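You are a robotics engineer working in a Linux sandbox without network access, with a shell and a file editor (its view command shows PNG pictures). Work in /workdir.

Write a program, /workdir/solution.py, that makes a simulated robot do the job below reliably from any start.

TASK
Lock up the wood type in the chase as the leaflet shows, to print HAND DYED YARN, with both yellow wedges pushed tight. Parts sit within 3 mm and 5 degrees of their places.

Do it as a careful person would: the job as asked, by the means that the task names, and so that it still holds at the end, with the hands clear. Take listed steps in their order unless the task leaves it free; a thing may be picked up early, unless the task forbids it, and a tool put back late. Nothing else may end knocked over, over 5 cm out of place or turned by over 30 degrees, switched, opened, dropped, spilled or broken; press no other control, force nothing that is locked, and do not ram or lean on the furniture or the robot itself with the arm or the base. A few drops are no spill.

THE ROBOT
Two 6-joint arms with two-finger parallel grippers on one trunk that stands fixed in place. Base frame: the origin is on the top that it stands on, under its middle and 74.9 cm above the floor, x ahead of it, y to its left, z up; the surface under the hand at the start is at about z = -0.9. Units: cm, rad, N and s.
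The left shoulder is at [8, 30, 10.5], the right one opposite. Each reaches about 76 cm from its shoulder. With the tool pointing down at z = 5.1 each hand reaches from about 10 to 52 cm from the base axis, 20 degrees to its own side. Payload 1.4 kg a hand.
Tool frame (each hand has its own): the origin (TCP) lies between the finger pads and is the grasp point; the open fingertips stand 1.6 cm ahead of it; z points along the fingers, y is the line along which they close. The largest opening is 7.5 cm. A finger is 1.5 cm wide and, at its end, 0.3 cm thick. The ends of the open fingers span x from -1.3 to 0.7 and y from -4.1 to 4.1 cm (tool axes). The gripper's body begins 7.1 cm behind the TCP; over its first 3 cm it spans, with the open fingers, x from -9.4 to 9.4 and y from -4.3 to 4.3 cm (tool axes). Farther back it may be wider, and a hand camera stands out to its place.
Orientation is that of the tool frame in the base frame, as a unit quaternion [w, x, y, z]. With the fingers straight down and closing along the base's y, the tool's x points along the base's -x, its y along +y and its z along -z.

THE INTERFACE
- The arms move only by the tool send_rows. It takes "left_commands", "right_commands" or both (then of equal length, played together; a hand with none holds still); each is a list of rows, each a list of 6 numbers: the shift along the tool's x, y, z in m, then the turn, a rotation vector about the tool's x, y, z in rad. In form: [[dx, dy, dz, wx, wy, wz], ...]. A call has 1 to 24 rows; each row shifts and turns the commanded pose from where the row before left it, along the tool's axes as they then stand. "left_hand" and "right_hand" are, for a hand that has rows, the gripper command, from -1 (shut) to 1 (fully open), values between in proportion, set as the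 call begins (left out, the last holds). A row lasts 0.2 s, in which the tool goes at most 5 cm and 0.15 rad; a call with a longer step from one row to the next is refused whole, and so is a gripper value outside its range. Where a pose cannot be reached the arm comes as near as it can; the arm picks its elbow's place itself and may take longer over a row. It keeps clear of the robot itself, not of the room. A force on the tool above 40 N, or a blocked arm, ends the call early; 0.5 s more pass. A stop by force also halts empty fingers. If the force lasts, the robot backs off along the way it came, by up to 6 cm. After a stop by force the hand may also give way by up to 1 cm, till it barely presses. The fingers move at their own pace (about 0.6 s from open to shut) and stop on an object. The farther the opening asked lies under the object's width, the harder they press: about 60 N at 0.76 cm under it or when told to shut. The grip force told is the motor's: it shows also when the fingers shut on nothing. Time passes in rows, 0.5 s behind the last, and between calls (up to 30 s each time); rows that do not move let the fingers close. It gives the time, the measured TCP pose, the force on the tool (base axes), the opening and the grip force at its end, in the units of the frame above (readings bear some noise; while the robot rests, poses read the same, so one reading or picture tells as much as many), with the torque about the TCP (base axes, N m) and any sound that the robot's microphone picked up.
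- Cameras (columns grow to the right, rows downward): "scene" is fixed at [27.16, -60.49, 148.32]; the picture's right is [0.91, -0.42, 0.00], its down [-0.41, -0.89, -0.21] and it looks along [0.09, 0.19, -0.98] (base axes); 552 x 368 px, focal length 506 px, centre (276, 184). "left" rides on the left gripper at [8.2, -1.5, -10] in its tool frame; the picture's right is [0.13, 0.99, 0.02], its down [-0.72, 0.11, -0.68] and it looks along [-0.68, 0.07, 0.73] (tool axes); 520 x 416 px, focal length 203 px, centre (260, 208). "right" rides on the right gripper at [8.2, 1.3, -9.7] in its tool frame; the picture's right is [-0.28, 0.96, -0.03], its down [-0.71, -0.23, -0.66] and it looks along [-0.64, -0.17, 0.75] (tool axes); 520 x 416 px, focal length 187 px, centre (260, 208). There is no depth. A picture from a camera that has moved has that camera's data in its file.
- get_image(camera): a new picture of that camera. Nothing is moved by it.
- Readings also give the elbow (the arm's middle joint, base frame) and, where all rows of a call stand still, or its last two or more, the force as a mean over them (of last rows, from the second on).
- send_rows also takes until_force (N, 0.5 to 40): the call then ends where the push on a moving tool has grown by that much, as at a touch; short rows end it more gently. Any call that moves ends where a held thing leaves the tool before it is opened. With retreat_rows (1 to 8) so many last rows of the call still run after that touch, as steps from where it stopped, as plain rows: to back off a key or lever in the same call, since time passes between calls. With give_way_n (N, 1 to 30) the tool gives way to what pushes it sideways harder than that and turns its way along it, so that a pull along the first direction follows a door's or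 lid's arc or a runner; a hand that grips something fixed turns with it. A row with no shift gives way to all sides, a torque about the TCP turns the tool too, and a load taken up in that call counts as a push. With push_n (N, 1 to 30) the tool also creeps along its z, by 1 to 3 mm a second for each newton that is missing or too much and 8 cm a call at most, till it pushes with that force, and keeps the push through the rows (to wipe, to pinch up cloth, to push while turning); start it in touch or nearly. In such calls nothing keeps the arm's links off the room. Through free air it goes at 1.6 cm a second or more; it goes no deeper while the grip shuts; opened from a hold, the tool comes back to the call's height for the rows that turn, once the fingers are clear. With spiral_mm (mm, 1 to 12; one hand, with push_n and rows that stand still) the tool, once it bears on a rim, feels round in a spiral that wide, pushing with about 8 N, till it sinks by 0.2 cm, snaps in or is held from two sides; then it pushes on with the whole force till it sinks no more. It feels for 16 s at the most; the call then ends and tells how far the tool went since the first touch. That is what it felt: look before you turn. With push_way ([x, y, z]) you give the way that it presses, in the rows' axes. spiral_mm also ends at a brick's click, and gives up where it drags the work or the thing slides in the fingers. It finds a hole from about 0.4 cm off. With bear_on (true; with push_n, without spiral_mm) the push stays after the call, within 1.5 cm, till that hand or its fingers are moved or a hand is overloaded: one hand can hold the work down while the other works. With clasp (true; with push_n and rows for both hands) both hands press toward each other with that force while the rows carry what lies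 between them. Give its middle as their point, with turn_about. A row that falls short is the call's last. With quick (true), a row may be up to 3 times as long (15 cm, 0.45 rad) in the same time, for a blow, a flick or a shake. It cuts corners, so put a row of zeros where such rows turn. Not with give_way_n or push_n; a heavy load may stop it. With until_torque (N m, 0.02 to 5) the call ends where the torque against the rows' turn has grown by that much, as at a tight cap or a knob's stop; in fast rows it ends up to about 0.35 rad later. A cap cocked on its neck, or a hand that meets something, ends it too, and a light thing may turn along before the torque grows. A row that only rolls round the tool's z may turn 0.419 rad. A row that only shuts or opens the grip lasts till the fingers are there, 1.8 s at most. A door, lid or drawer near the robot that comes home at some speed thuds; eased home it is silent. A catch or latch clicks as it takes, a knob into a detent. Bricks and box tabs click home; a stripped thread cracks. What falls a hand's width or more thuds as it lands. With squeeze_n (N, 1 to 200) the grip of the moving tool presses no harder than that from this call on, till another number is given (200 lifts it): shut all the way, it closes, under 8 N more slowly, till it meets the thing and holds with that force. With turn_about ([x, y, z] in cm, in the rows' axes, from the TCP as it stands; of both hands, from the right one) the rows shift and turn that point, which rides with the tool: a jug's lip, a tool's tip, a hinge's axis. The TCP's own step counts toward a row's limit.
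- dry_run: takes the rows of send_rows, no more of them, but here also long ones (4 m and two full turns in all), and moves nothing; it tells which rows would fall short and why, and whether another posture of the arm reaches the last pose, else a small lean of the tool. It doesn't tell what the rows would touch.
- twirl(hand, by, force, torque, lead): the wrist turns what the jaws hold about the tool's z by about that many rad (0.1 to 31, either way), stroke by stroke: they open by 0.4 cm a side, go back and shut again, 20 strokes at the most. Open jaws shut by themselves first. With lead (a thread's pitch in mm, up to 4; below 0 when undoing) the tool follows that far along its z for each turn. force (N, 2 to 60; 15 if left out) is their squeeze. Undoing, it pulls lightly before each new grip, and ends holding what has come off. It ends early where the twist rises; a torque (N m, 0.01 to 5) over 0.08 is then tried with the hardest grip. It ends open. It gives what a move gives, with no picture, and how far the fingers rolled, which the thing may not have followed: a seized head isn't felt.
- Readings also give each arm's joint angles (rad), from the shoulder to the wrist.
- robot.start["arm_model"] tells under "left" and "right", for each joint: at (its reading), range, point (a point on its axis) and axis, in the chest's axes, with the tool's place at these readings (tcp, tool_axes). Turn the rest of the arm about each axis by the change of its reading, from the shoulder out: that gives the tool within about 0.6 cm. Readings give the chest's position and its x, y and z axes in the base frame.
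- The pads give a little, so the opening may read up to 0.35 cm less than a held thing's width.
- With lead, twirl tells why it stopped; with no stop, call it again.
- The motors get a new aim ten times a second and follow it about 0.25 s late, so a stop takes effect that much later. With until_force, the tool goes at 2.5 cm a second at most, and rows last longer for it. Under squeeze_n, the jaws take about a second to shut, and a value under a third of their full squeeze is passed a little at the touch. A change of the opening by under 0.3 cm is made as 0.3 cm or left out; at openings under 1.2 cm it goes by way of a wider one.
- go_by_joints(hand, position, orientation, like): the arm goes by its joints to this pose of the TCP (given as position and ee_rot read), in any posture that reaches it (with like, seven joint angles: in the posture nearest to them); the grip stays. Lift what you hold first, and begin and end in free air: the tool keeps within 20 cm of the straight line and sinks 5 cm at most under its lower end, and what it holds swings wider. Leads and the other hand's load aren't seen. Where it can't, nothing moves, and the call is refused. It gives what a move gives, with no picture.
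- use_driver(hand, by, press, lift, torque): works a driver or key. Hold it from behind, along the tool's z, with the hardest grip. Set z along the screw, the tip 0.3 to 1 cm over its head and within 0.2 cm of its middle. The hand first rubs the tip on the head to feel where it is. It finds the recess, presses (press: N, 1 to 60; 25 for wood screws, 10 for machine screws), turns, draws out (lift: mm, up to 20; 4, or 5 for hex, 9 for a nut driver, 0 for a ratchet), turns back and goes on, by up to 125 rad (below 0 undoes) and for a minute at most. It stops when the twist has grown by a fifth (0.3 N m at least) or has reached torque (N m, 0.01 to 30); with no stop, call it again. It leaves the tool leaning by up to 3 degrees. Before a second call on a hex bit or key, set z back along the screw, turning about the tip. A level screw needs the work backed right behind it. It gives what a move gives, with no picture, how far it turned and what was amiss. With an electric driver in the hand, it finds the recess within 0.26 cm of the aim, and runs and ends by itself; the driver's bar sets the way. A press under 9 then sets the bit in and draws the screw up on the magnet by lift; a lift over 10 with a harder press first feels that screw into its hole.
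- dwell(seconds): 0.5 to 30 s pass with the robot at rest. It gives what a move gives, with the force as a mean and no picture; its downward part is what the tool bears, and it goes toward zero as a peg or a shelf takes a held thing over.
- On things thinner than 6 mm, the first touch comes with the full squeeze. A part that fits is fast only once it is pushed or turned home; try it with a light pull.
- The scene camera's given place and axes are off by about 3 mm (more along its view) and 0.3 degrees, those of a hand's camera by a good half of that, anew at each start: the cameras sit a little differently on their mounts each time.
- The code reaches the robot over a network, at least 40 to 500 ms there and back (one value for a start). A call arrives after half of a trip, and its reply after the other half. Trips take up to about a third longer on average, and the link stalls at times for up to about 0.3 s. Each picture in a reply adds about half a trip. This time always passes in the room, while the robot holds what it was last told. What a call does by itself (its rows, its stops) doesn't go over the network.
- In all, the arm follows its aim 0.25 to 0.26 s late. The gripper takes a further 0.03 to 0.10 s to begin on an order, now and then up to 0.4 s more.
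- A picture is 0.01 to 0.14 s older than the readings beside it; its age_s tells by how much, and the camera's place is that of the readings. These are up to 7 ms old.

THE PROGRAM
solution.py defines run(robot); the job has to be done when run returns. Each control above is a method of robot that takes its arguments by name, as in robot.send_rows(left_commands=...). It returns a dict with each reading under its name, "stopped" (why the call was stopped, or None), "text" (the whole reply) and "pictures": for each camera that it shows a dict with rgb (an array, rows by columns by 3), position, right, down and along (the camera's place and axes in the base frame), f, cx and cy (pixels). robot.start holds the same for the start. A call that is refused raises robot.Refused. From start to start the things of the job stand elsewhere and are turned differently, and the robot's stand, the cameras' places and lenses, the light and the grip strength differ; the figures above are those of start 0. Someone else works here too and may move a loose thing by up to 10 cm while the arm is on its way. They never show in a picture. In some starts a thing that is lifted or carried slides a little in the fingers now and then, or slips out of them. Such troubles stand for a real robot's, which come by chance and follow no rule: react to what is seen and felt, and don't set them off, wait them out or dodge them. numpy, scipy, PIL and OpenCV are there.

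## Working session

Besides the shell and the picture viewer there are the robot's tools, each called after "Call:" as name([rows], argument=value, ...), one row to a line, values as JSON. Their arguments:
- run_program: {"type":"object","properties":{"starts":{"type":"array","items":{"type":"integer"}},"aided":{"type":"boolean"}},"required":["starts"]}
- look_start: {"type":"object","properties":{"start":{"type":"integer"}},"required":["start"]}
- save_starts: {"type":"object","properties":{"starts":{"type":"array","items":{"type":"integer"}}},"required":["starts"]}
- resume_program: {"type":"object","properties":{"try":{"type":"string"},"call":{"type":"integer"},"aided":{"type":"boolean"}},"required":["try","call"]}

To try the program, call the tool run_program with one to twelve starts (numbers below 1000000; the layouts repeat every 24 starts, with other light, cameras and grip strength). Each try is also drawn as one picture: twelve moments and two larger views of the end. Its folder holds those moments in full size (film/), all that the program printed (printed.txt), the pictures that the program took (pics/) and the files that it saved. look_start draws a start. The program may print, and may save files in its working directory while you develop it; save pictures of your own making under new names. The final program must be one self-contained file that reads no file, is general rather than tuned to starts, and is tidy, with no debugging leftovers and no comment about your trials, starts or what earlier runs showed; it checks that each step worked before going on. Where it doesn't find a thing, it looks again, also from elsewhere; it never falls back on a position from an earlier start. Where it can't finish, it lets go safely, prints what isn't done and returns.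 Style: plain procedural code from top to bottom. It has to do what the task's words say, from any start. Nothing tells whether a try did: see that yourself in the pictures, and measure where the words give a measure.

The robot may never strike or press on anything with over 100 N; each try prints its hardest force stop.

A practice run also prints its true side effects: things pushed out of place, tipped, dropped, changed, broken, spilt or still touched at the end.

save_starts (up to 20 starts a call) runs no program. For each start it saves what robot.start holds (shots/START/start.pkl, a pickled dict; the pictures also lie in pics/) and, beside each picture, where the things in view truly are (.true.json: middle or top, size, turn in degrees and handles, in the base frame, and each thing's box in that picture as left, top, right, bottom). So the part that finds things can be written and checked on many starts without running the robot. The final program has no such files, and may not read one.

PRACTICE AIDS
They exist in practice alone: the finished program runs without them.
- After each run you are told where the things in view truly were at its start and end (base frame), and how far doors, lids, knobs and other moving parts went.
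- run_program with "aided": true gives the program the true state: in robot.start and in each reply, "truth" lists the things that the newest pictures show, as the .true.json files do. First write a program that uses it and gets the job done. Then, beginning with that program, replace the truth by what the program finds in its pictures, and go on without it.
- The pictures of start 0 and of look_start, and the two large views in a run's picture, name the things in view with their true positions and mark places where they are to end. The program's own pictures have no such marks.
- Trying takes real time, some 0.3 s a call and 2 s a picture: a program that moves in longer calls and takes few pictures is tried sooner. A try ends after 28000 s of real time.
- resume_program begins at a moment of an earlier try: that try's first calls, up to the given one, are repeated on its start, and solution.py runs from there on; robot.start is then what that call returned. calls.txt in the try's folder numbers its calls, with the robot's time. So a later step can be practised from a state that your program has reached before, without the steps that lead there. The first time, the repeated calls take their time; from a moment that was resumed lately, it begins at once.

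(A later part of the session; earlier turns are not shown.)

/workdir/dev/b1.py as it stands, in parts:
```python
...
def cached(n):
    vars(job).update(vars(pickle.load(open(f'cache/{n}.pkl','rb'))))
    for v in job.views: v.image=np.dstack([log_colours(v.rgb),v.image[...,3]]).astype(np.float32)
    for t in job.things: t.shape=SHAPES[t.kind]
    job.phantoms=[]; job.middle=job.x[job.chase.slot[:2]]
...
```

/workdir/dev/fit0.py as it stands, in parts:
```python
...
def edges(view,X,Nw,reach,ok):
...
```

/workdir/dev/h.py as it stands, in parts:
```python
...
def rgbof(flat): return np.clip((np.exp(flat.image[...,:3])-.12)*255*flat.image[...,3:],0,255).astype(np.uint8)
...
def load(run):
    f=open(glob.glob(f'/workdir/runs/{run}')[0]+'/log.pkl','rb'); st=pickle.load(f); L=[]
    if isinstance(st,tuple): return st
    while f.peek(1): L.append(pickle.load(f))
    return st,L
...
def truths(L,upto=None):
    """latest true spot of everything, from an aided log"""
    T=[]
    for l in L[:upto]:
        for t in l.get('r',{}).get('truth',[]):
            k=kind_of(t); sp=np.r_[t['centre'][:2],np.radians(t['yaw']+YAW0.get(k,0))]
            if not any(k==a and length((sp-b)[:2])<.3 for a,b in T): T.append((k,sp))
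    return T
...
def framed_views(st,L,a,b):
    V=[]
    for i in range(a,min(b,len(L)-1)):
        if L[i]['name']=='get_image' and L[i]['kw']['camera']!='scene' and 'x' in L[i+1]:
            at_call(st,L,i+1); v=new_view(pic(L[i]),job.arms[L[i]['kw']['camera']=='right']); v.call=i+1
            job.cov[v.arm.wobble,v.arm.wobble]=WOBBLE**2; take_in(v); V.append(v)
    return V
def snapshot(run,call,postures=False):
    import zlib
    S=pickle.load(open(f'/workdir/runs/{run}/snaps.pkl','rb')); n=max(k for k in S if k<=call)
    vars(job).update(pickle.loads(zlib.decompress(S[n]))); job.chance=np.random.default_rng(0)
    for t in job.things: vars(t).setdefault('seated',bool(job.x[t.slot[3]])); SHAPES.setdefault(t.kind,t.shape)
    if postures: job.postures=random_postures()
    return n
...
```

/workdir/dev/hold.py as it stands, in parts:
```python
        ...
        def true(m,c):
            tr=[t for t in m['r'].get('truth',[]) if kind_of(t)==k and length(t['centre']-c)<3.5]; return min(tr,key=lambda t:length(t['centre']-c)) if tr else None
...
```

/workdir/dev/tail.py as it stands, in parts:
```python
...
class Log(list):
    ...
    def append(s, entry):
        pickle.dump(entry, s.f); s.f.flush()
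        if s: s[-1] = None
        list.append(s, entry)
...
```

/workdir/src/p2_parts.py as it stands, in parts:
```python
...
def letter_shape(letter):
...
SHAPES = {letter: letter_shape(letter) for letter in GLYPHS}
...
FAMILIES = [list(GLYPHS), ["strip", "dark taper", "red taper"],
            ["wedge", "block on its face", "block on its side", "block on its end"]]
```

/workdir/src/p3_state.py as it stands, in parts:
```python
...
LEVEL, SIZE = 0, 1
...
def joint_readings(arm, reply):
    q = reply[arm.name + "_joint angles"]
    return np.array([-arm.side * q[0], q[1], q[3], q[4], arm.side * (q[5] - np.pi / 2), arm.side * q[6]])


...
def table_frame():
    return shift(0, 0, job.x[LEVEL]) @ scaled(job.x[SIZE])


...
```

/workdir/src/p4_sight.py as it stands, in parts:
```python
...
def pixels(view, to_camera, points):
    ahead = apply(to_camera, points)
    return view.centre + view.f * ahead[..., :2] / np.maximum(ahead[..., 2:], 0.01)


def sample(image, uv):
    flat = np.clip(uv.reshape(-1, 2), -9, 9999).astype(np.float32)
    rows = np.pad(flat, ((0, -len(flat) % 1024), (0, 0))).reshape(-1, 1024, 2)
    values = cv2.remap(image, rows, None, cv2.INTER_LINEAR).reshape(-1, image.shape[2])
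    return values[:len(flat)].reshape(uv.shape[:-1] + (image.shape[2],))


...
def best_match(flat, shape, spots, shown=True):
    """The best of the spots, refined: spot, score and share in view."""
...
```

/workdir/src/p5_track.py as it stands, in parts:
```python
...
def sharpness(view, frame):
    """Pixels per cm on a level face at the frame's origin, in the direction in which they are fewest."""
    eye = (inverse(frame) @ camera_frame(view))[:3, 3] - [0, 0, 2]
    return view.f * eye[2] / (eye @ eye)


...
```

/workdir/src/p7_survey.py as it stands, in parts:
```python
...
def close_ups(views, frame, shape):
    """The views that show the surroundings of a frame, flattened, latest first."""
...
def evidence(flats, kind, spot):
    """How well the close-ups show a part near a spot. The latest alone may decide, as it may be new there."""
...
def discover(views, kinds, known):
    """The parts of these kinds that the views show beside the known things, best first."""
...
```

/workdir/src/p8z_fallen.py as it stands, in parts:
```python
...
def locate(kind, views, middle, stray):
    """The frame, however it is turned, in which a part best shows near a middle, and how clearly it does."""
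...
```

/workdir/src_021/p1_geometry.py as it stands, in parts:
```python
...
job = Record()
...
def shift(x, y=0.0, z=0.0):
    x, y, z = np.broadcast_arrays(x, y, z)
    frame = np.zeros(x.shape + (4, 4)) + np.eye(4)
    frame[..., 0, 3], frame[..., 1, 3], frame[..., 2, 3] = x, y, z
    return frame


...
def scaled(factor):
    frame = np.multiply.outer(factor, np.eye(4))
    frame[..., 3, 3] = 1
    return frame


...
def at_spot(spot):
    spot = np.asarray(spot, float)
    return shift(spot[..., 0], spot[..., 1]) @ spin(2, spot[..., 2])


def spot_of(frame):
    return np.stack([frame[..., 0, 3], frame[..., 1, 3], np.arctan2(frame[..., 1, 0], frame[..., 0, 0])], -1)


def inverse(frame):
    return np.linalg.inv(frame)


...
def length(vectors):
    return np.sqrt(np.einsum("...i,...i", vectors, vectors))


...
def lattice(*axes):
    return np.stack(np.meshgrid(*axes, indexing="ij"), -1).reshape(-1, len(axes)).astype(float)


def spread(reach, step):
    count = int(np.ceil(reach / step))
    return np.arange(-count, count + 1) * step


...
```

```bash
cd /workdir && grep -E "stock|things" runs/023_start22/notes.txt | cut -c1-420; awk '$1>=369 && $1<=400' runs/023_start22/notes.txt | grep -v descend | cut -c1-90 | tr '\n' '|'; cat > /tmp/a.py <<'E'
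exec(open('dev/h.py').read())
snapshot('023_start22',323)
print(job.x[:2],[(t.kind,job.x[t.slot[:3]].round(1),round(t.trust,2),round(t.score,2),t.misses) for t in job.things if t.kind in 'DOS' or 'block' in t.kind])
E
python /tmp/a.py; K=D R=60 python dev/show.py 023_start22 a 327 336 357
```

```text
53 stock 20 ['D', 'wedge'] [('D', array([30., 23.]), 0.62, 1.2, 0.0), ('H', array([33., 28.]), 0.59, 0.6, 0.13), ('wedge', array([46., 23.]), 0.58, 0.3, 0.09)]
83 stock 32 ['D', 'A'] []
98 stock 38 ['A'] [('D', array([-2.,  9.]), 0.54, 2.8, 0.12)]
116 stock 46 ['A'] []
129 stock 52 ['A'] [('A', array([40.,  8.]), 0.35, 2.2, 0.16)]
129 things chase:0.75 D:0.73 Y:0.69 E:0.73 D:0.78 Y:0.70 N:0.72 H:0.72 O:0.69 R:0.70 N:0.68 A:0.61 D:0.60 S:0.42 red taper:0.79 dark taper:0.72 strip:0.80 strip:0.75 wedge:0.72 wedge:0.62
369 grip D 4.03 4.38|370 deliver [0.72]|372 slid 0.41 0.23 0.21|375 slid -0.01 0.30 0.30|383 off D [ 0.36 -1.17  0.  ] |383 push plan left 0.18 1.17|388 pushed 1 1.17 [0.83 0.32 0.12]|390 off D [ 0.16 -0.15 -1.71] |390 push plan left 0.52 0.16|395 pushed 0 0.16 [ 0.1   1.04 -0.08]|397 off D [ 0.13  0.04 -1.08] |397 off E loose|397 fetch E [ 37.41 -32.23   0.27] right 1.53 at [0.11 0.   2.19] z [-0.12  0.   -0.99] y |[-0.5   0.96] [('D', array([ 29.4, -10.4,  -1.5]), np.float64(0.79), np.float64(0.41), 0), ('D', array([ 6.4, 16. ,  1.5]), np.float64(0.75), np.float64(0.78), 0), ('O', array([-1.9,  9.1, -2.2]), np.float64(0.71), np.float64(0.69), 0), ('D', array([29.6, 23. , -1.4]), np.float64(0.59), np.float64(0.5), 0), ('S', array([32.3, 12.3,  1. ]), np.float64(0.53), np.float64(0.42), np.int64(0))]
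```

View /workdir/v/a.png

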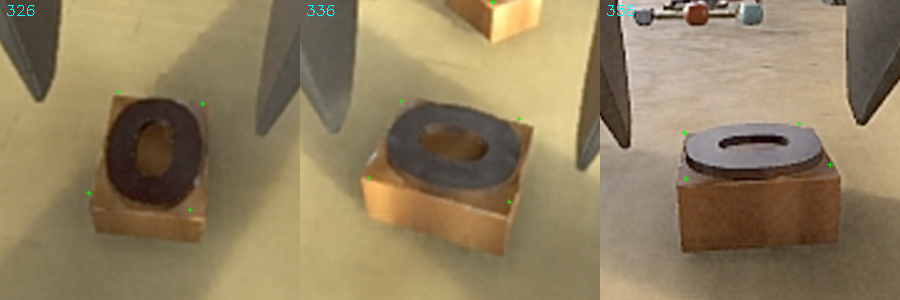

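```bash
cd /workdir && cat > /tmp/a.py <<'E'
import json,glob,numpy as np
out=[]
for s in range(60):
    T=[t for c in('scene','left','right') for t in json.load(open(f'shots/{s}/pics/000_{c}.true.json'))['things']]
    c=[t for t in T if 'chase' in t['name']]
    sp={t['name']:t['size'] for t in T if 'spare' in t['name']}
    if c and sp: out.append(f"{s} {sum(c[0]['size'][:2])/42.38:.2f} {sp}")
print('\n'.join(out))
E
python /tmp/a.py; cat dev/all.sh dev/b1.py dev/b6.py; sed -n '/^def proposals/,/^def mean_col/p' src/p7_survey.py
```

```text
python "$@" 0 1 2 3 4 6 7 8 9 10 11 12 13 >/tmp/o1 2>&1 & python "$@" 14 15 16 17 20 28 29 33 38 43 44 46 47 >/tmp/o2 2>&1; wait; cat /tmp/o1 /tmp/o2 | tail -60
# b1.py FAMILY N... : scores of the finds against the truth
exec(open('dev/h.py').read()); exec(os.environ.get('X',''))
def cached(n):
    vars(job).update(vars(pickle.load(open(f'cache/{n}.pkl','rb'))))
    for v in job.views: v.image=np.dstack([log_colours(v.rgb),v.image[...,3]]).astype(np.float32)
    for t in job.things: t.shape=SHAPES[t.kind]
    job.phantoms=[]; job.middle=job.x[job.chase.slot[:2]]
if __name__=='__main__':
  for n in sys.argv[2:]:
    cached(n); print(n.ljust(2),end=':'); t0=time.time()
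    for f in map(int,sys.argv[1]):
        job.things=[t for t in job.things if t is job.chase or f and t.score>.5]
        F=discover(job.views,FAMILIES[f],job.things); out=[]
        for x in F[:[19,6,4][f]]:
            k,e=nearest(job.T,x.kind,x.spot-job.off); d=length(e*[1,1,.1]); tag='' if k==x.kind and d<.7 else '?' if length(e[:2])>2.5 else f'!{k[:2]}{d:.1f}'
            if f or tag or x.score<.6: out.append(f'{x.kind[:2]}{x.score*100:.0f}{tag}')
        print('',*out,end=' |')
    print(flush=True)
# wedge family in the real flow
__name__='x'; exec(open('dev/b1.py').read())
def known(n):
    cached(n); job.x,job.cov,job.things=pickle.load(open(f'cache/{n}.known','rb')); job.chase=job.things[0]
idf=identify
def identify(*a):
    global rank
    r=idf(*a); r.rank=rank; rank+=1; return r
for n in sys.argv[1:] if 'b6' in sys.argv[0] else []:
    known(n); rank=0
    print(n.ljust(2),*[f"{x.kind[0]}{x.score*100:.0f}#{x.rank}@{x.spot[0]:.0f},{x.spot[1]:.0f}" for x in discover(job.views,FAMILIES[2],job.things)[:5] if x.score>.38],flush=True)
def proposals(views, shapes, taken):
    """The frames at which the top face of one of the shapes fits, outside the taken outlines, best first."""
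    fields = {}
    for top in {shape.top for shape in shapes}:
        field, frame = mosaic(views, top)
        for outline in taken:
            cv2.fillConvexPoly(field, np.round((grown(outline, 0.35) - frame[:2, 3]) * GRAIN / job.x[SIZE]).astype(np.int32), 0)
        fields[top] = cv2.GaussianBlur(field, (0, 0), 0.8)
    radius = max(length(shape.outline).max() for shape in shapes)
    half = int(radius * GRAIN) + 1
    best, best_yaw = np.zeros((2, field.shape[0] - 2 * half, field.shape[1] - 2 * half), np.float32)
    for shape in shapes:
        edges = shape.edges[shape.edges[:, 5] > 0]
        doubled = (edges[:, 2] + 1j * edges[:, 3]) ** 2
        weights = 1 - (doubled * doubled.mean().conjugate()).real * (radius < 4)
        for yaw in np.linspace(0, shape.period, int(shape.period * radius / 0.55), endpoint=False):
            points, normals = (edges[:, [0, 2]] + 1j * edges[:, [1, 3]]).T * np.exp(1j * yaw)
            kernel = np.zeros((2 * half + 1, 2 * half + 1, 2), np.float32)
            np.add.at(kernel, tuple(np.round(np.array([points.imag, points.real]) * GRAIN + half).astype(int)),
                      np.c_[(normals ** 2).real, (normals ** 2).imag] * weights[:, None] / weights.sum())
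            scores = cv2.matchTemplate(fields[shape.top], kernel, cv2.TM_CCORR)
            best_yaw[scores > best] = yaw
            best = np.maximum(best, scores)
    rows, columns = np.nonzero((best == cv2.dilate(best, np.ones((21, 21)))) & (best > 0.14))
    spots = np.c_[(columns + half) / GRAIN, (rows + half) / GRAIN, best_yaw[rows, columns]]
    return frame @ at_spot(spots[np.argsort(-best[rows, columns])[:300]])


def mean_colour(view, to_camera, points):
```

```bash
cd /workdir && cat > /tmp/a.py <<'E'
exec(open('dev/h.py').read())
for d in sorted(glob.glob('runs/02[0-3]_*')):
    try: st,L=load(d[5:])
    except Exception: continue
    T=[t for l in L for t in l.get('r',{}).get('truth',[])]
    c=[t for t in T if 'chase' in t['name']]; sp={t['name'][9:]:(t['size'],t.get('tilt',0)) for t in T if 'spare' in t['name']}
    if sp: print(d[5:],f"{sum(c[0]['size'][:2])/42.38:.2f}",sp)
E
python /tmp/a.py; ls cache | tr '\n' ' '; ls dev
```

```text
0.known 0.pkl 1.known 1.pkl 10.known 10.pkl 11.known 11.pkl 12.known 12.pkl 13.known 13.pkl 14.known 14.pkl 15.known 15.pkl 16.known 16.pkl 17.known 17.pkl 2.known 2.pkl 20.known 20.pkl 28.known 28.pkl 29.known 29.pkl 3.known 3.pkl 33.known 33.pkl 38.known 38.pkl 4.known 4.pkl 43.known 43.pkl 44.known 44.pkl 46.known 46.pkl 47.known 47.pkl 6.known 6.pkl 7.known 7.pkl 8.known 8.pkl 9.known 9.pkl all.sh
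at.py
b1.py
b1.sh
b2.py
b3.py
b4.py
b5.py
b6.py
ba.py
build.py
c1.py
c2.py
c3.py
c4.py
c5.py
c6.py
cm.py
cu.py
d1.py
e1.py
e2.py
e3.py
e4.py
ed.py
end.py
err.py
f1.py
f2.py
f3.py
f4.py
f5.py
f6.py
far.py
fit0.py
fits.pkl
g1.py
grips.py
h.py
hold.py
k0.py
k1.py
leaf.py
lib0.py
m_drag.py
m_drop.py
m_dry.py
m_survey.py
mv.py
s1.py
s1.sh
s2.py
s3.py
sg.py
short.py
show.py
slide.py
t1.py
t2.py
t3.py
t4.py
t5.py
t6.py
tail.py
tr.py
u.py
w1.py
w2.py
x1.py
x2.py
y1.py
y2.py
y3.py
y4.py
y5.py
y6.py
y7.py
y8.py
y9.py
z1.py
z2.py
z3.py
z4.py
z5.py
z6.py
z7.py
```

```bash
cd /workdir && cat > dev/b7.py <<'E'
__name__='x'; exec(open('dev/b1.py').read())
SC=[.86,.9,.94,.97,1,1.03,1.06,1.1,1.15]
def resized(k,s):
    sh=letter_shape(k)
    for x in (sh,sh.block): x.outline=x.outline*s; x.edges[:,:2]*=s
    sh.edges[:,4:6]*=s
    return sh
for n in sys.argv[1:]:
    cached(n); job.things=[job.chase]; out=[]
    for f in discover(job.views,FAMILIES[0],job.things)[:16]:
        if f.kind in 'OS' and f.score>.4:
            fr=table_frame()@at_spot(f.spot/[job.x[SIZE],job.x[SIZE],1]); fl=close_ups(job.views,fr,SHAPES['A']); keep=SHAPES[f.kind]; r=[]
            for s in SC:
                SHAPES[f.kind]=resized(f.kind,s); r.append(max(evidence(fl,f.kind,np.array([0,0,a])).score for a in (-.15,0,.15)))
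            SHAPES[f.kind]=keep; out.append(f"{f.kind} x{SC[np.argmax(r)]} abs{SC[np.argmax(r)]*job.x[SIZE]:.2f} {max(r):.2f}/{r[4]:.2f} lead{f.lead:.2f}")
    print(n,f'{job.x[SIZE]:.2f}',' | '.join(sorted(out)),flush=True)
E
time sh dev/all.sh dev/b7.py
```

```text
0 1.00 S x1.06 abs1.06 0.69/0.61 lead0.23
1 1.07 
2 0.99 O x0.97 abs0.96 0.87/0.86 lead0.21
3 1.00 O x0.97 abs0.97 0.87/0.86 lead0.21 | S x0.97 abs0.97 0.64/0.62 lead0.25
4 0.97 S x1.03 abs1.00 0.67/0.66 lead0.24
6 0.95 O x1.06 abs1.01 0.85/0.75 lead0.08
7 1.02 O x0.94 abs0.96 0.72/0.67 lead0.16 | S x0.94 abs0.96 0.53/0.48 lead0.18
8 0.95 
9 1.08 
10 1.07 O x0.94 abs1.00 0.78/0.66 lead0.21 | S x1 abs1.07 0.65/0.65 lead0.28
11 1.02 S x1.03 abs1.05 0.65/0.62 lead0.22
12 1.03 O x1.03 abs1.06 0.83/0.81 lead0.14 | S x0.97 abs1.00 0.63/0.62 lead0.27
13 1.07 O x0.94 abs1.01 0.84/0.75 lead0.18 | S x0.94 abs1.01 0.68/0.59 lead0.26
14 1.00 O x0.97 abs0.97 0.85/0.82 lead0.22
15 0.94 O x1.15 abs1.09 0.81/0.54 lead0.03 | S x1.1 abs1.04 0.51/0.41 lead0.10
16 1.03 O x0.97 abs1.00 0.72/0.69 lead0.11 | S x0.94 abs0.97 0.60/0.47 lead0.13
17 0.95 O x1 abs0.95 0.84/0.84 lead0.19 | S x1.15 abs1.09 0.75/0.45 lead0.11
20 1.04 
28 0.99 S x1.03 abs1.02 0.70/0.69 lead0.27
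29 0.98 S x1.06 abs1.04 0.68/0.60 lead0.15
33 1.09 
38 0.97 O x0.97 abs0.94 0.87/0.86 lead0.23
43 1.03 S x0.97 abs1.00 0.44/0.42 lead0.15
44 1.06 
46 0.95 O x1.1 abs1.05 0.88/0.70 lead0.04 | S x1.03 abs0.98 0.62/0.60 lead0.17
47 0.94 S x1.1 abs1.03 0.66/0.54 lead0.15
real	2m5.689s
user	4m1.129s
sys	0m1.531s
```

```bash
cd /workdir && cat > /tmp/a.py <<'E'
exec(open('dev/h.py').read())
st,L=load('023_start22'); V=framed_views(st,L,5,129); snapshot('023_start22',129); ims=[]
for xy,ks in (((-1.9,9.1),'DO'),((37,16.4),'A'),((20.5,23.5),'A')):
  fr=table_frame()@shift(*np.array(xy)/job.x[SIZE]); keep=job.things; near=[t for t in keep if length(job.x[t.slot[:2]]-xy)<2]; job.things=[t for t in keep if not any(t is u for u in near)]; fl=close_ups(V,fr,SHAPES['A']); row=[]; print(xy,[t.kind for t in near])
  for f in fl:
    s=''
    for k in ks:
        sp,sc,sh=best_match(f,SHAPES[k],lattice(spread(1.2,.3),spread(1.2,.3),spread(3.1,.15))); s+=f' {k} {sp} {sc:.2f} {sh:.1f}'
    print(f.view.call,f.view.arm.name,f'{f.weight:.1f}',s); row.append(cv2.resize(rgbof(f)[::-1],(150,150)))
  ims.append(np.hstack(row+[row[0]*0]*(7-len(row))))
cv2.imwrite('v/a.png',np.vstack(ims)[...,::-1])
print([(k,s) for k,s in truths(L,129) if k=='A'])
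E
python /tmp/a.py
```

```text
(-1.9, 9.1) ['O']
116 right 0.7  D [ 0.    0.04 -2.2 ] 0.77 0.8 O [0.   0.   0.93] 0.69 0.8
102 right 0.9  D [ 0.    0.1  -2.18] 0.77 1.0 O [ 0.    0.06 -2.28] 0.66 1.0
100 right 0.9  D [ 0.    0.06 -2.2 ] 0.75 1.0 O [-0.06  0.   -2.27] 0.65 1.0
24 right 1.3  D [-0.04  0.1  -2.2 ] 0.77 1.0 O [-0.14  0.1   0.93] 0.66 1.0
73 left 1.2  D [-0.04  0.   -2.23] 0.71 0.6 O [-0.16  0.   -2.15] 0.53 0.5
91 right 0.5  D [-1.06 -1.06 -2.62] 0.23 1.0 O [-1.06 -0.8  -3.04] 0.26 1.0
10 right 0.4  D [-1.2 -1.2 -2.2] 0.16 1.0 O [-0.06 -0.6   0.33] 0.15 1.0
(37, 16.4) []
79 left 1.3  A [-0.78  1.2  -2.2 ] 0.19 1.0
71 left 1.2  A [ 1.06  1.04 -2.15] 0.19 1.0
59 right 0.9  A [-1.06  0.76 -2.15] 0.20 1.0
56 right 1.1  A [0.44 1.6  1.58] 0.49 0.3
22 right 0.7  A [ 0.   -0.1  -2.52] 0.60 1.0
35 right 0.7  A [ 0.06  0.   -2.57] 0.59 0.9
(20.5, 23.5) ['A']
116 right 0.5  A [ 0.   -0.1   0.92] 0.62 1.0
102 right 0.3  A [ 0.06 -0.08  0.92] 0.63 1.0
100 right 0.5  A [ 0.   -0.1   0.92] 0.64 1.0
63 right 1.1  A [ 0.04 -0.1   0.9 ] 0.65 1.0
75 left 1.0  A [ 0.06 -0.1   0.93] 0.59 1.0
71 left 0.9  A [ 0.04 -0.08  0.9 ] 0.57 0.8
38 right 0.9  A [ 0.06 -0.1   0.92] 0.61 1.0
[('A', array([36.3 , 16.5 , -2.55])), ('A', array([19.7 , 23.5 ,  0.91])), ('A', array([38.3 , 11.2 , -2.51])), ('A', array([39.3 ,  8.7 , -2.51]))]
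```

View /workdir/v/a.png

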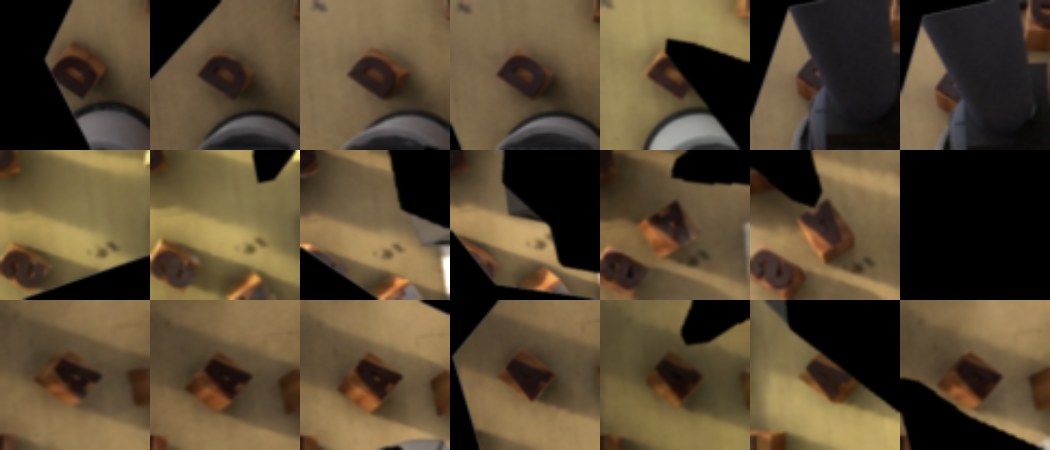

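```bash
cd /workdir && awk '$1>=564' runs/023_start49/notes.txt | grep -v -E "off A|descend" | cut -c1-90 | uniq -f1 -c | head -22; cat > /tmp/a.py <<'E'
exec(open('dev/h.py').read())
st,L=load('023_start49'); snapshot('023_start49',550)
for i in list(range(548,558))+[560,564,565,566,567,568]:
    l=L[i]
    if 'r' in l and l['name']!='get_image':
        k=[x for x in l['kw'] if 'comm' in x]
        print(i+1,l['name'][:5],k and (k[0][:5],len(l['kw'][k[0]])),*[joint_readings(a,l['r']) for a in job.arms],[x for x in l['r']['text'].splitlines() if 'reach' in x or 'lean' in x])
E
python /tmp/a.py | cut -c1-420; sed -n '1,/^def room_around/p;/^def self_cl/,/^def step_sizes/p' src/p6_motion.py; sed -n '/^def set_fixtures/,/^def mosaic/p' src/p7_survey.py; grep -n "^FEET" -A2 src/*.py
```

```text
      1 564 REFUSED go_by_joints it found no way there; nothing moved
      1 565 fetch A [-10.14  -4.22  -0.55] left 8.57 at [-0.79 -0.07  2.32] z [ 0.66  0.08 -0.75] 
      1 566 STOP None rot: [0.465, 0.299, 0.816, -0.169] right_wrist_force: [0.5, 0.6, 1.3] right_
      1 566 TROUBLE the arm fell short
      4 567 REFUSED go_by_joints it found no way there; nothing moved
      1 570 fetch A [-10.14  -4.22  -0.55] left 9.62 at [-1.02 -0.08  2.44] z [ 0.46  0.09 -0.88] 
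      1 571 anchor [ 0.   -0.02  0.01 -0.01  0.01 -0.01]
      1 577 grip A 4.50 4.51
      1 578 STOP stopped in row 8 (left hand): the held thing left the tool; the commanded pose is
      1 578 TROUBLE stopped in row 8 (left hand): the held thing left the tool; the commanded pose
      1 579 TROUBLE the A has slipped out
549 send_ ('right', 12) [ 0.7  -0.4   1.2   1.3   0.01 -0.  ] [ 2.3  -0.12  2.19  0.89 -0.15  1.14] []
551 send_ ('right', 21) [ 0.7  -0.4   1.2   1.3   0.01 -0.  ] [ 0.79 -0.58  1.57  1.38 -0.02  0.59] []
552 send_ ('right', 21) [ 0.7  -0.4   1.2   1.3   0.01 -0.  ] [-0.7  -0.4   1.2   1.31  0.   -0.  ] []
553 send_ ('left_', 19) [-0.87 -0.59  1.6   1.42  0.06 -0.79] [-0.7 -0.4  1.2  1.3  0.  -0. ] []
554 send_ ('left_', 19) [-2.39 -0.15  1.78  1.4   0.11 -0.85] [-0.7 -0.4  1.2  1.3  0.  -0. ] []
555 send_ ('left_', 18) [-2.37  0.38  1.14  1.02 -0.26 -1.66] [-0.7 -0.4  1.2  1.3  0.  -0. ] []
556 send_ ('left_', 18) [-2.29  0.38  1.37  1.22  0.07 -1.61] [-0.7 -0.4  1.2  1.3  0.  -0. ] ["left hand out of reach, approached as far as the arm can: row 10 (row 10: the arm would meet the robot's body; short by 1.3 cm and 0.052 rad)"]
561 send_ ('left_', 10) [-2.29  0.38  1.35  1.23  0.07 -1.61] [-0.7 -0.4  1.2  1.3  0.  -0. ] ["left hand out of reach, approached as far as the arm can: row 1 (row 1: the arm would meet the robot's body; short by 1.5 cm and 0.052 rad)"]
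565 go_by [] [-2.29  0.38  1.35  1.25  0.07 -1.61] [-0.7 -0.4  1.2  1.3  0.  -0. ] []
566 send_ ('left_', 17) [-2.29  0.49  1.15  1.35  0.03 -1.03] [-0.7 -0.4  1.2  1.3  0.  -0. ] ["left hand out of reach, approached as far as the arm can: row 7 (row 7: the arm would meet the robot's body; short by 0.2 cm and 0.122 rad)"]


# ---------------------------------------------------------------- room to move

LOWEST = np.array([-2.583, -1.536, 0.4, -1.536, -1.536, -2.059])
HIGHEST = np.array([2.583, 2.059, 3.054, 1.536, 1.536, 2.059])


def ball_chain(start, end, count):
    return np.linspace(start, end, count)


def finger_balls():
    """One finger, with its pad on y = 0, as balls (x, y, z, radius)."""
    rows = []
    for z in (1.45, 1.0, 0.5, -0.1, -0.8, -1.7, -2.8, -4.0, -5.3):
        radius = np.interp(z, [-5.3, -0.9, 1.6], [1.0, 0.35, 0.14])
        back = np.interp(z, [-5.3, -4.3, -2.3, 1.6], [-9.0, -6.0, -3.6, -0.45])
        rows.append(ball_chain([back + radius, radius, z, radius], [0.7 - radius, radius, z, radius], 3 if z > 0.9 else 5))
    return np.vstack(rows)


FINGER_BALLS = finger_balls()
SHUT_BALLS = np.vstack([FINGER_BALLS, FINGER_BALLS * [1, -1, 1, 1]])
LINK_BALLS = [np.c_[ball_chain([0, 0, 6], [0, 0, 26.4], 5), [3.5, 3.2, 3.2, 3.8, 5]],
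              ball_chain([2, 0, 6, 4.5], [24.5, 0, 6, 4.5], 6),
              np.array([[0, 0, 0, 4], [4, 0, 0, 3.8], [7.3, 0, 0, 3.8], [5, 0, 4.5, 3.5]]),
              np.vstack([lattice([-7.4, -4.4, -1.4], [-2.8, 0, 2.8], [-9], [2.4]),
                         [[-4.4, 0, -13, 3.6], [2, 0, -12.5, 2], [5.2, 0, -12, 2]]])]
ROBOT_BOXES = [([-1.7, 0, 0], [1.3, 0, 70], 4.2), ([0, 0, 0], [0, 0, 4.3], 6.2)] + [
    ([6, y, 0], half, 4.65) for y in (30, -30) for half in ([2.2, 1.3, 12], [1, 7.5, 3.8])]


def other_arm(arm):
    return job.arms[arm is job.arms[0]]


def slack(q):
    """How far the joints are from their ends; negative beyond them and beyond reach."""
    return np.nan_to_num(np.minimum(q - LOWEST, HIGHEST - q).min(-1), nan=-1.0)


def load_balls(thing):
    """A part as balls in its own frame."""
    corners, radius = thing.shape.outline, 0.5
    rim = np.vstack([np.linspace(a, b, int(length(b - a) / 1.5) + 2)[1:] for a, b in zip(corners, np.roll(corners, 1, 0))])
    return np.c_[rim - unit(rim) * 0.3, np.full((len(rim), 2), radius)] * job.x[SIZE]


def arm_balls(arm, frames, gap, load=None):
    """The middles (posture, ball, xyz) and radii of the balls that cover an arm with the given links."""
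    groups = list(zip(frames, LINK_BALLS)) + [(frames[3] @ arm.mount, np.array([[0, 0, -1, 2.1]]))]
    groups += [(frames[3] @ shift(0, side * gap / 2), FINGER_BALLS * [1, side, 1, 1]) for side in (1, -1)]
    if load:
        groups.append((frames[3] @ inverse(tool_frame(arm)) @ thing_frame(load), load_balls(load)))
    return (np.concatenate([apply(frame, balls[:, :3]) for frame, balls in groups], -2),
            np.concatenate([balls[:, 3] for _, balls in groups]))


def room_around(points, radii, skip=()):
def self_clearance(arm, q, gap):
    """For each of several postures, how far the arm is from where the robot would stop it to spare itself."""
    points, radii = arm_balls(arm, links(arm, q), gap)
    other = other_arm(arm)
    still = np.c_[arm_balls(other, links(other, other.parked), other.gap)][:28]
    room = (cdist(points.reshape(-1, 3), still[:, :3]) - still[:, 3]).min(1).reshape(len(q), -1) - 1
    for middle, half, rounding in ROBOT_BOXES:
        room = np.minimum(room, length(np.maximum(abs(points - middle) - half, 0)) - rounding)
    own = (length(points[:, 11:, None] - points[:, None, :5]) - radii[:5]).min(2) - radii[11:] - 0.8
    post = length(points[:, 5:11, :2] - [-0.4, 0]) - 10
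    return np.min([(room - radii)[:, 2:].min(1), own.min(1), post.min(1)], 0)


def clearance(arm, q, gap, skip=(), load=None):
    """For each of several postures, how far the arm is from touching anything."""
    points, radii = arm_balls(arm, true_links(arm, q, job.x), gap, load)
    return np.minimum(room_around(points, radii, skip).min(1),
                      np.interp(self_clearance(arm, q, gap), [-9, -2, -1.6, 0, 0.3, 1.5], [-18, -1, 0.1, 0.25, 0.55, 3]))


# ---------------------------------------------------------------- moving

FRICTION_LAG = np.radians([0.3, 0.82, 0.57, 0.6, 0.5, 0.48])
STIFFNESS = np.array([8000, 8000, 8000, 3000, 1000, 1000])  # N cm / rad
TIP = np.array([[0, 0, 1.3]])


def step_sizes(tools):
def set_fixtures(margin):
    """The solids that stay where they are: the leaflet with its prop, and the robot's feet."""
    width, height = LEAFLET_WIDTH * job.leaflet[3] + 3 * margin, LEAFLET_HEIGHT * job.leaflet[3] + 2 * margin
    depth = height * np.sin(LEAFLET_LEAN) + 1
    board = prism(rectangle(width, depth) + [0, depth / 2], -1, height * np.cos(LEAFLET_LEAN))
    board[0] = [0, -np.cos(LEAFLET_LEAN), np.sin(LEAFLET_LEAN), -margin]
    feet = [prism(foot, -1, 2.1) for foot in FEET]
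    job.fixtures = np.array([board @ inverse(shift(0, 0, job.x[LEVEL]) @ at_spot(job.leaflet))] + feet)


# ---------------------------------------------------------------- finding the parts

def mosaic(views, top):
src/p7_survey.py:65:FEET = [rectangle(7.4, 20.4) + [6, 30], rectangle(7.4, 20.4) + [6, -30], rectangle(9, 9)]
src/p7_survey.py-66-
src/p7_survey.py-67-
```

```bash
cd /workdir && python -c "
import cv2,glob
im=cv2.imread('runs/023_start49/film.png'); h,w=im.shape[:2]; print(h,w); cv2.imwrite('v/a.png',cv2.resize(im[int(h*.56):],None,fx=.62,fy=.62,interpolation=cv2.INTER_AREA))"
```

```text
1000 1280
```

View /workdir/v/a.png

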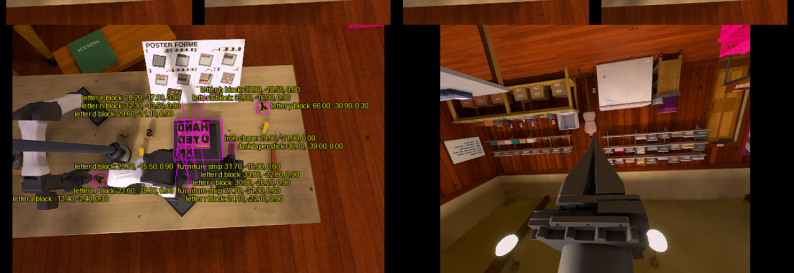

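```bash
cd /workdir && awk '$1>=820' runs/023_start16/notes.txt | grep -E "fetch|grip|TROUB|score|located|slid" | cut -c1-62 | head -34 | tr '\n' '|'; grep things runs/023_start16/notes.txt | cut -c1-300; K=wedge R=75 Z=1.8 C=4 G=1.5 python dev/show.py 023_start16 a 829 833 835 841 845 921 923 930
```

```text
827 fetch wedge [37.99 40.66 -1.98] left 3.67 at [0.   0.21 2.|829 TROUBLE the wedge is not where it was|830 fetch wedge [37.04 40.47 -1.97] left 5.28 at [ 0.  -0.   2|836 grip wedge 1.84 0.00|837 TROUBLE the fingers have missed the wedge|838 fetch wedge [37.08 40.4  -1.97] left 7.10 at [1.02 0.   2.|841 TROUBLE the wedge has moved|841 fetch wedge [37.3  41.85 -1.9 ] left 6.74 at [0.   0.21 2.|847 grip wedge 4.48 0.00|848 TROUBLE the fingers have missed the wedge|916 fetch wedge [48.72 34.23 -0.38] left 3.89 at [-0.09  0.21 |924 grip wedge 4.48 0.00|925 TROUBLE the fingers have missed the wedge|926 fetch wedge [48.08 34.44 -0.37] left 5.84 at [0.49 0.   2.|933 grip wedge 1.76 0.07|934 TROUBLE the fingers have missed the wedge|117 things chase:0.76 D:0.78 D:0.75 D:0.80 Y:0.71 H:0.73 O:0.80 E:0.63 N:0.67 R:0.69 A:0.65 Y:0.64 N:0.64 A:0.68 S:0.49 red taper:0.81 dark taper:0.62 strip:0.60 strip:0.64 wedge:0.71
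```

View /workdir/v/a.png

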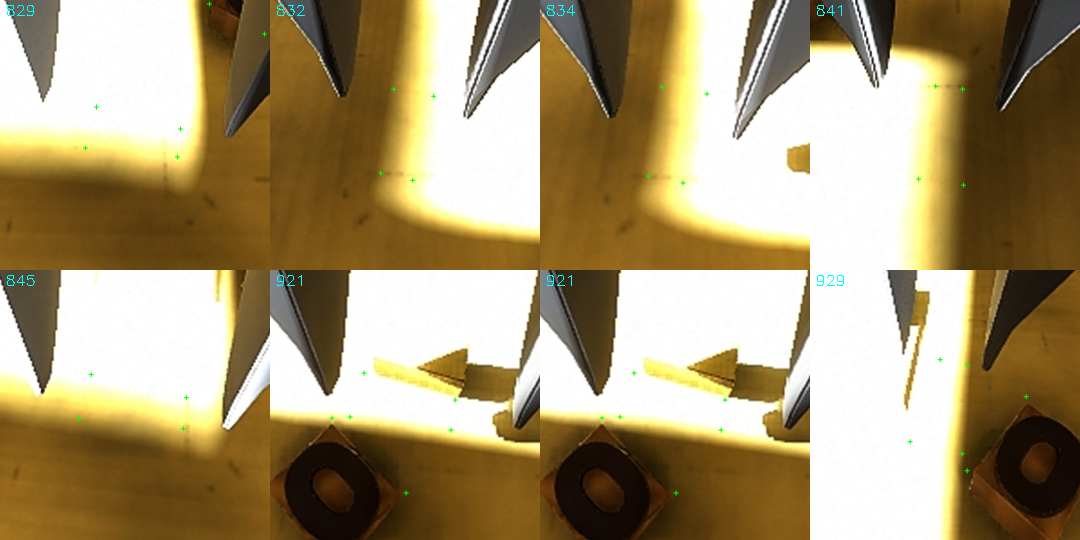

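```bash
cd /workdir && cat > /tmp/a.py <<'E'
exec(open('dev/h.py').read())
st,L=load('023_start16'); V=framed_views(st,L,760,1000); snapshot('023_start16',916); job.things=[t for t in job.things if t.kind!='wedge' or t.seated]; ims=[]
print([(k,s) for k,s in truths(L) if k=='wedge'][:3])
for xy in ((48.5,34.2),(37.5,40.6)):
  fr=table_frame()@shift(*np.array(xy)/job.x[SIZE]); W=[]
  for _ in range(4):
    q=[min(sharpness(v,fr),11)*sample(v.image,pixels(v,inverse(v.frame)@fr,lattice([-3,0,3],[-3,0,3],[1])))[:,3].mean()**3*min([16]+[length(v.frame[:3,3]-w.frame[:3,3]) for w in W]) for v in V]; W.append(V[np.argmax(q)])
  f,sc=locate('wedge',W,np.array(xy),4); print(xy,spot_of(f),f[2,2:],sc); row=[]
  for v in W:
    im=cv2.resize(v.rgb,None,fx=2,fy=2); u=2*pixels(v,inverse(v.frame)@f@scaled(job.x[SIZE]),SHAPES['wedge'].wires[:,0])+.5
    for c in u: cv2.circle(im,tuple(c.astype(int)),1,(0,160,0),-1)
    row.append(cv2.getRectSubPix(im,(220,220),tuple(map(float,u.mean(0)))))
  ims.append(np.hstack(row))
cv2.imwrite('v/a.png',np.vstack(ims)[...,::-1])
E
python /tmp/a.py
```

```text
[('wedge', array([49.1 , 36.6 ,  2.78])), ('wedge', array([29.9, -8.8, -0.3]))]
(48.5, 34.2) [52.92 32.9   2.75] [-0.97  1.58] 0.274977583005416
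(37.5, 40.6) [38.71 39.53  1.25] [0.02 0.53] 0.29995983529773534
```

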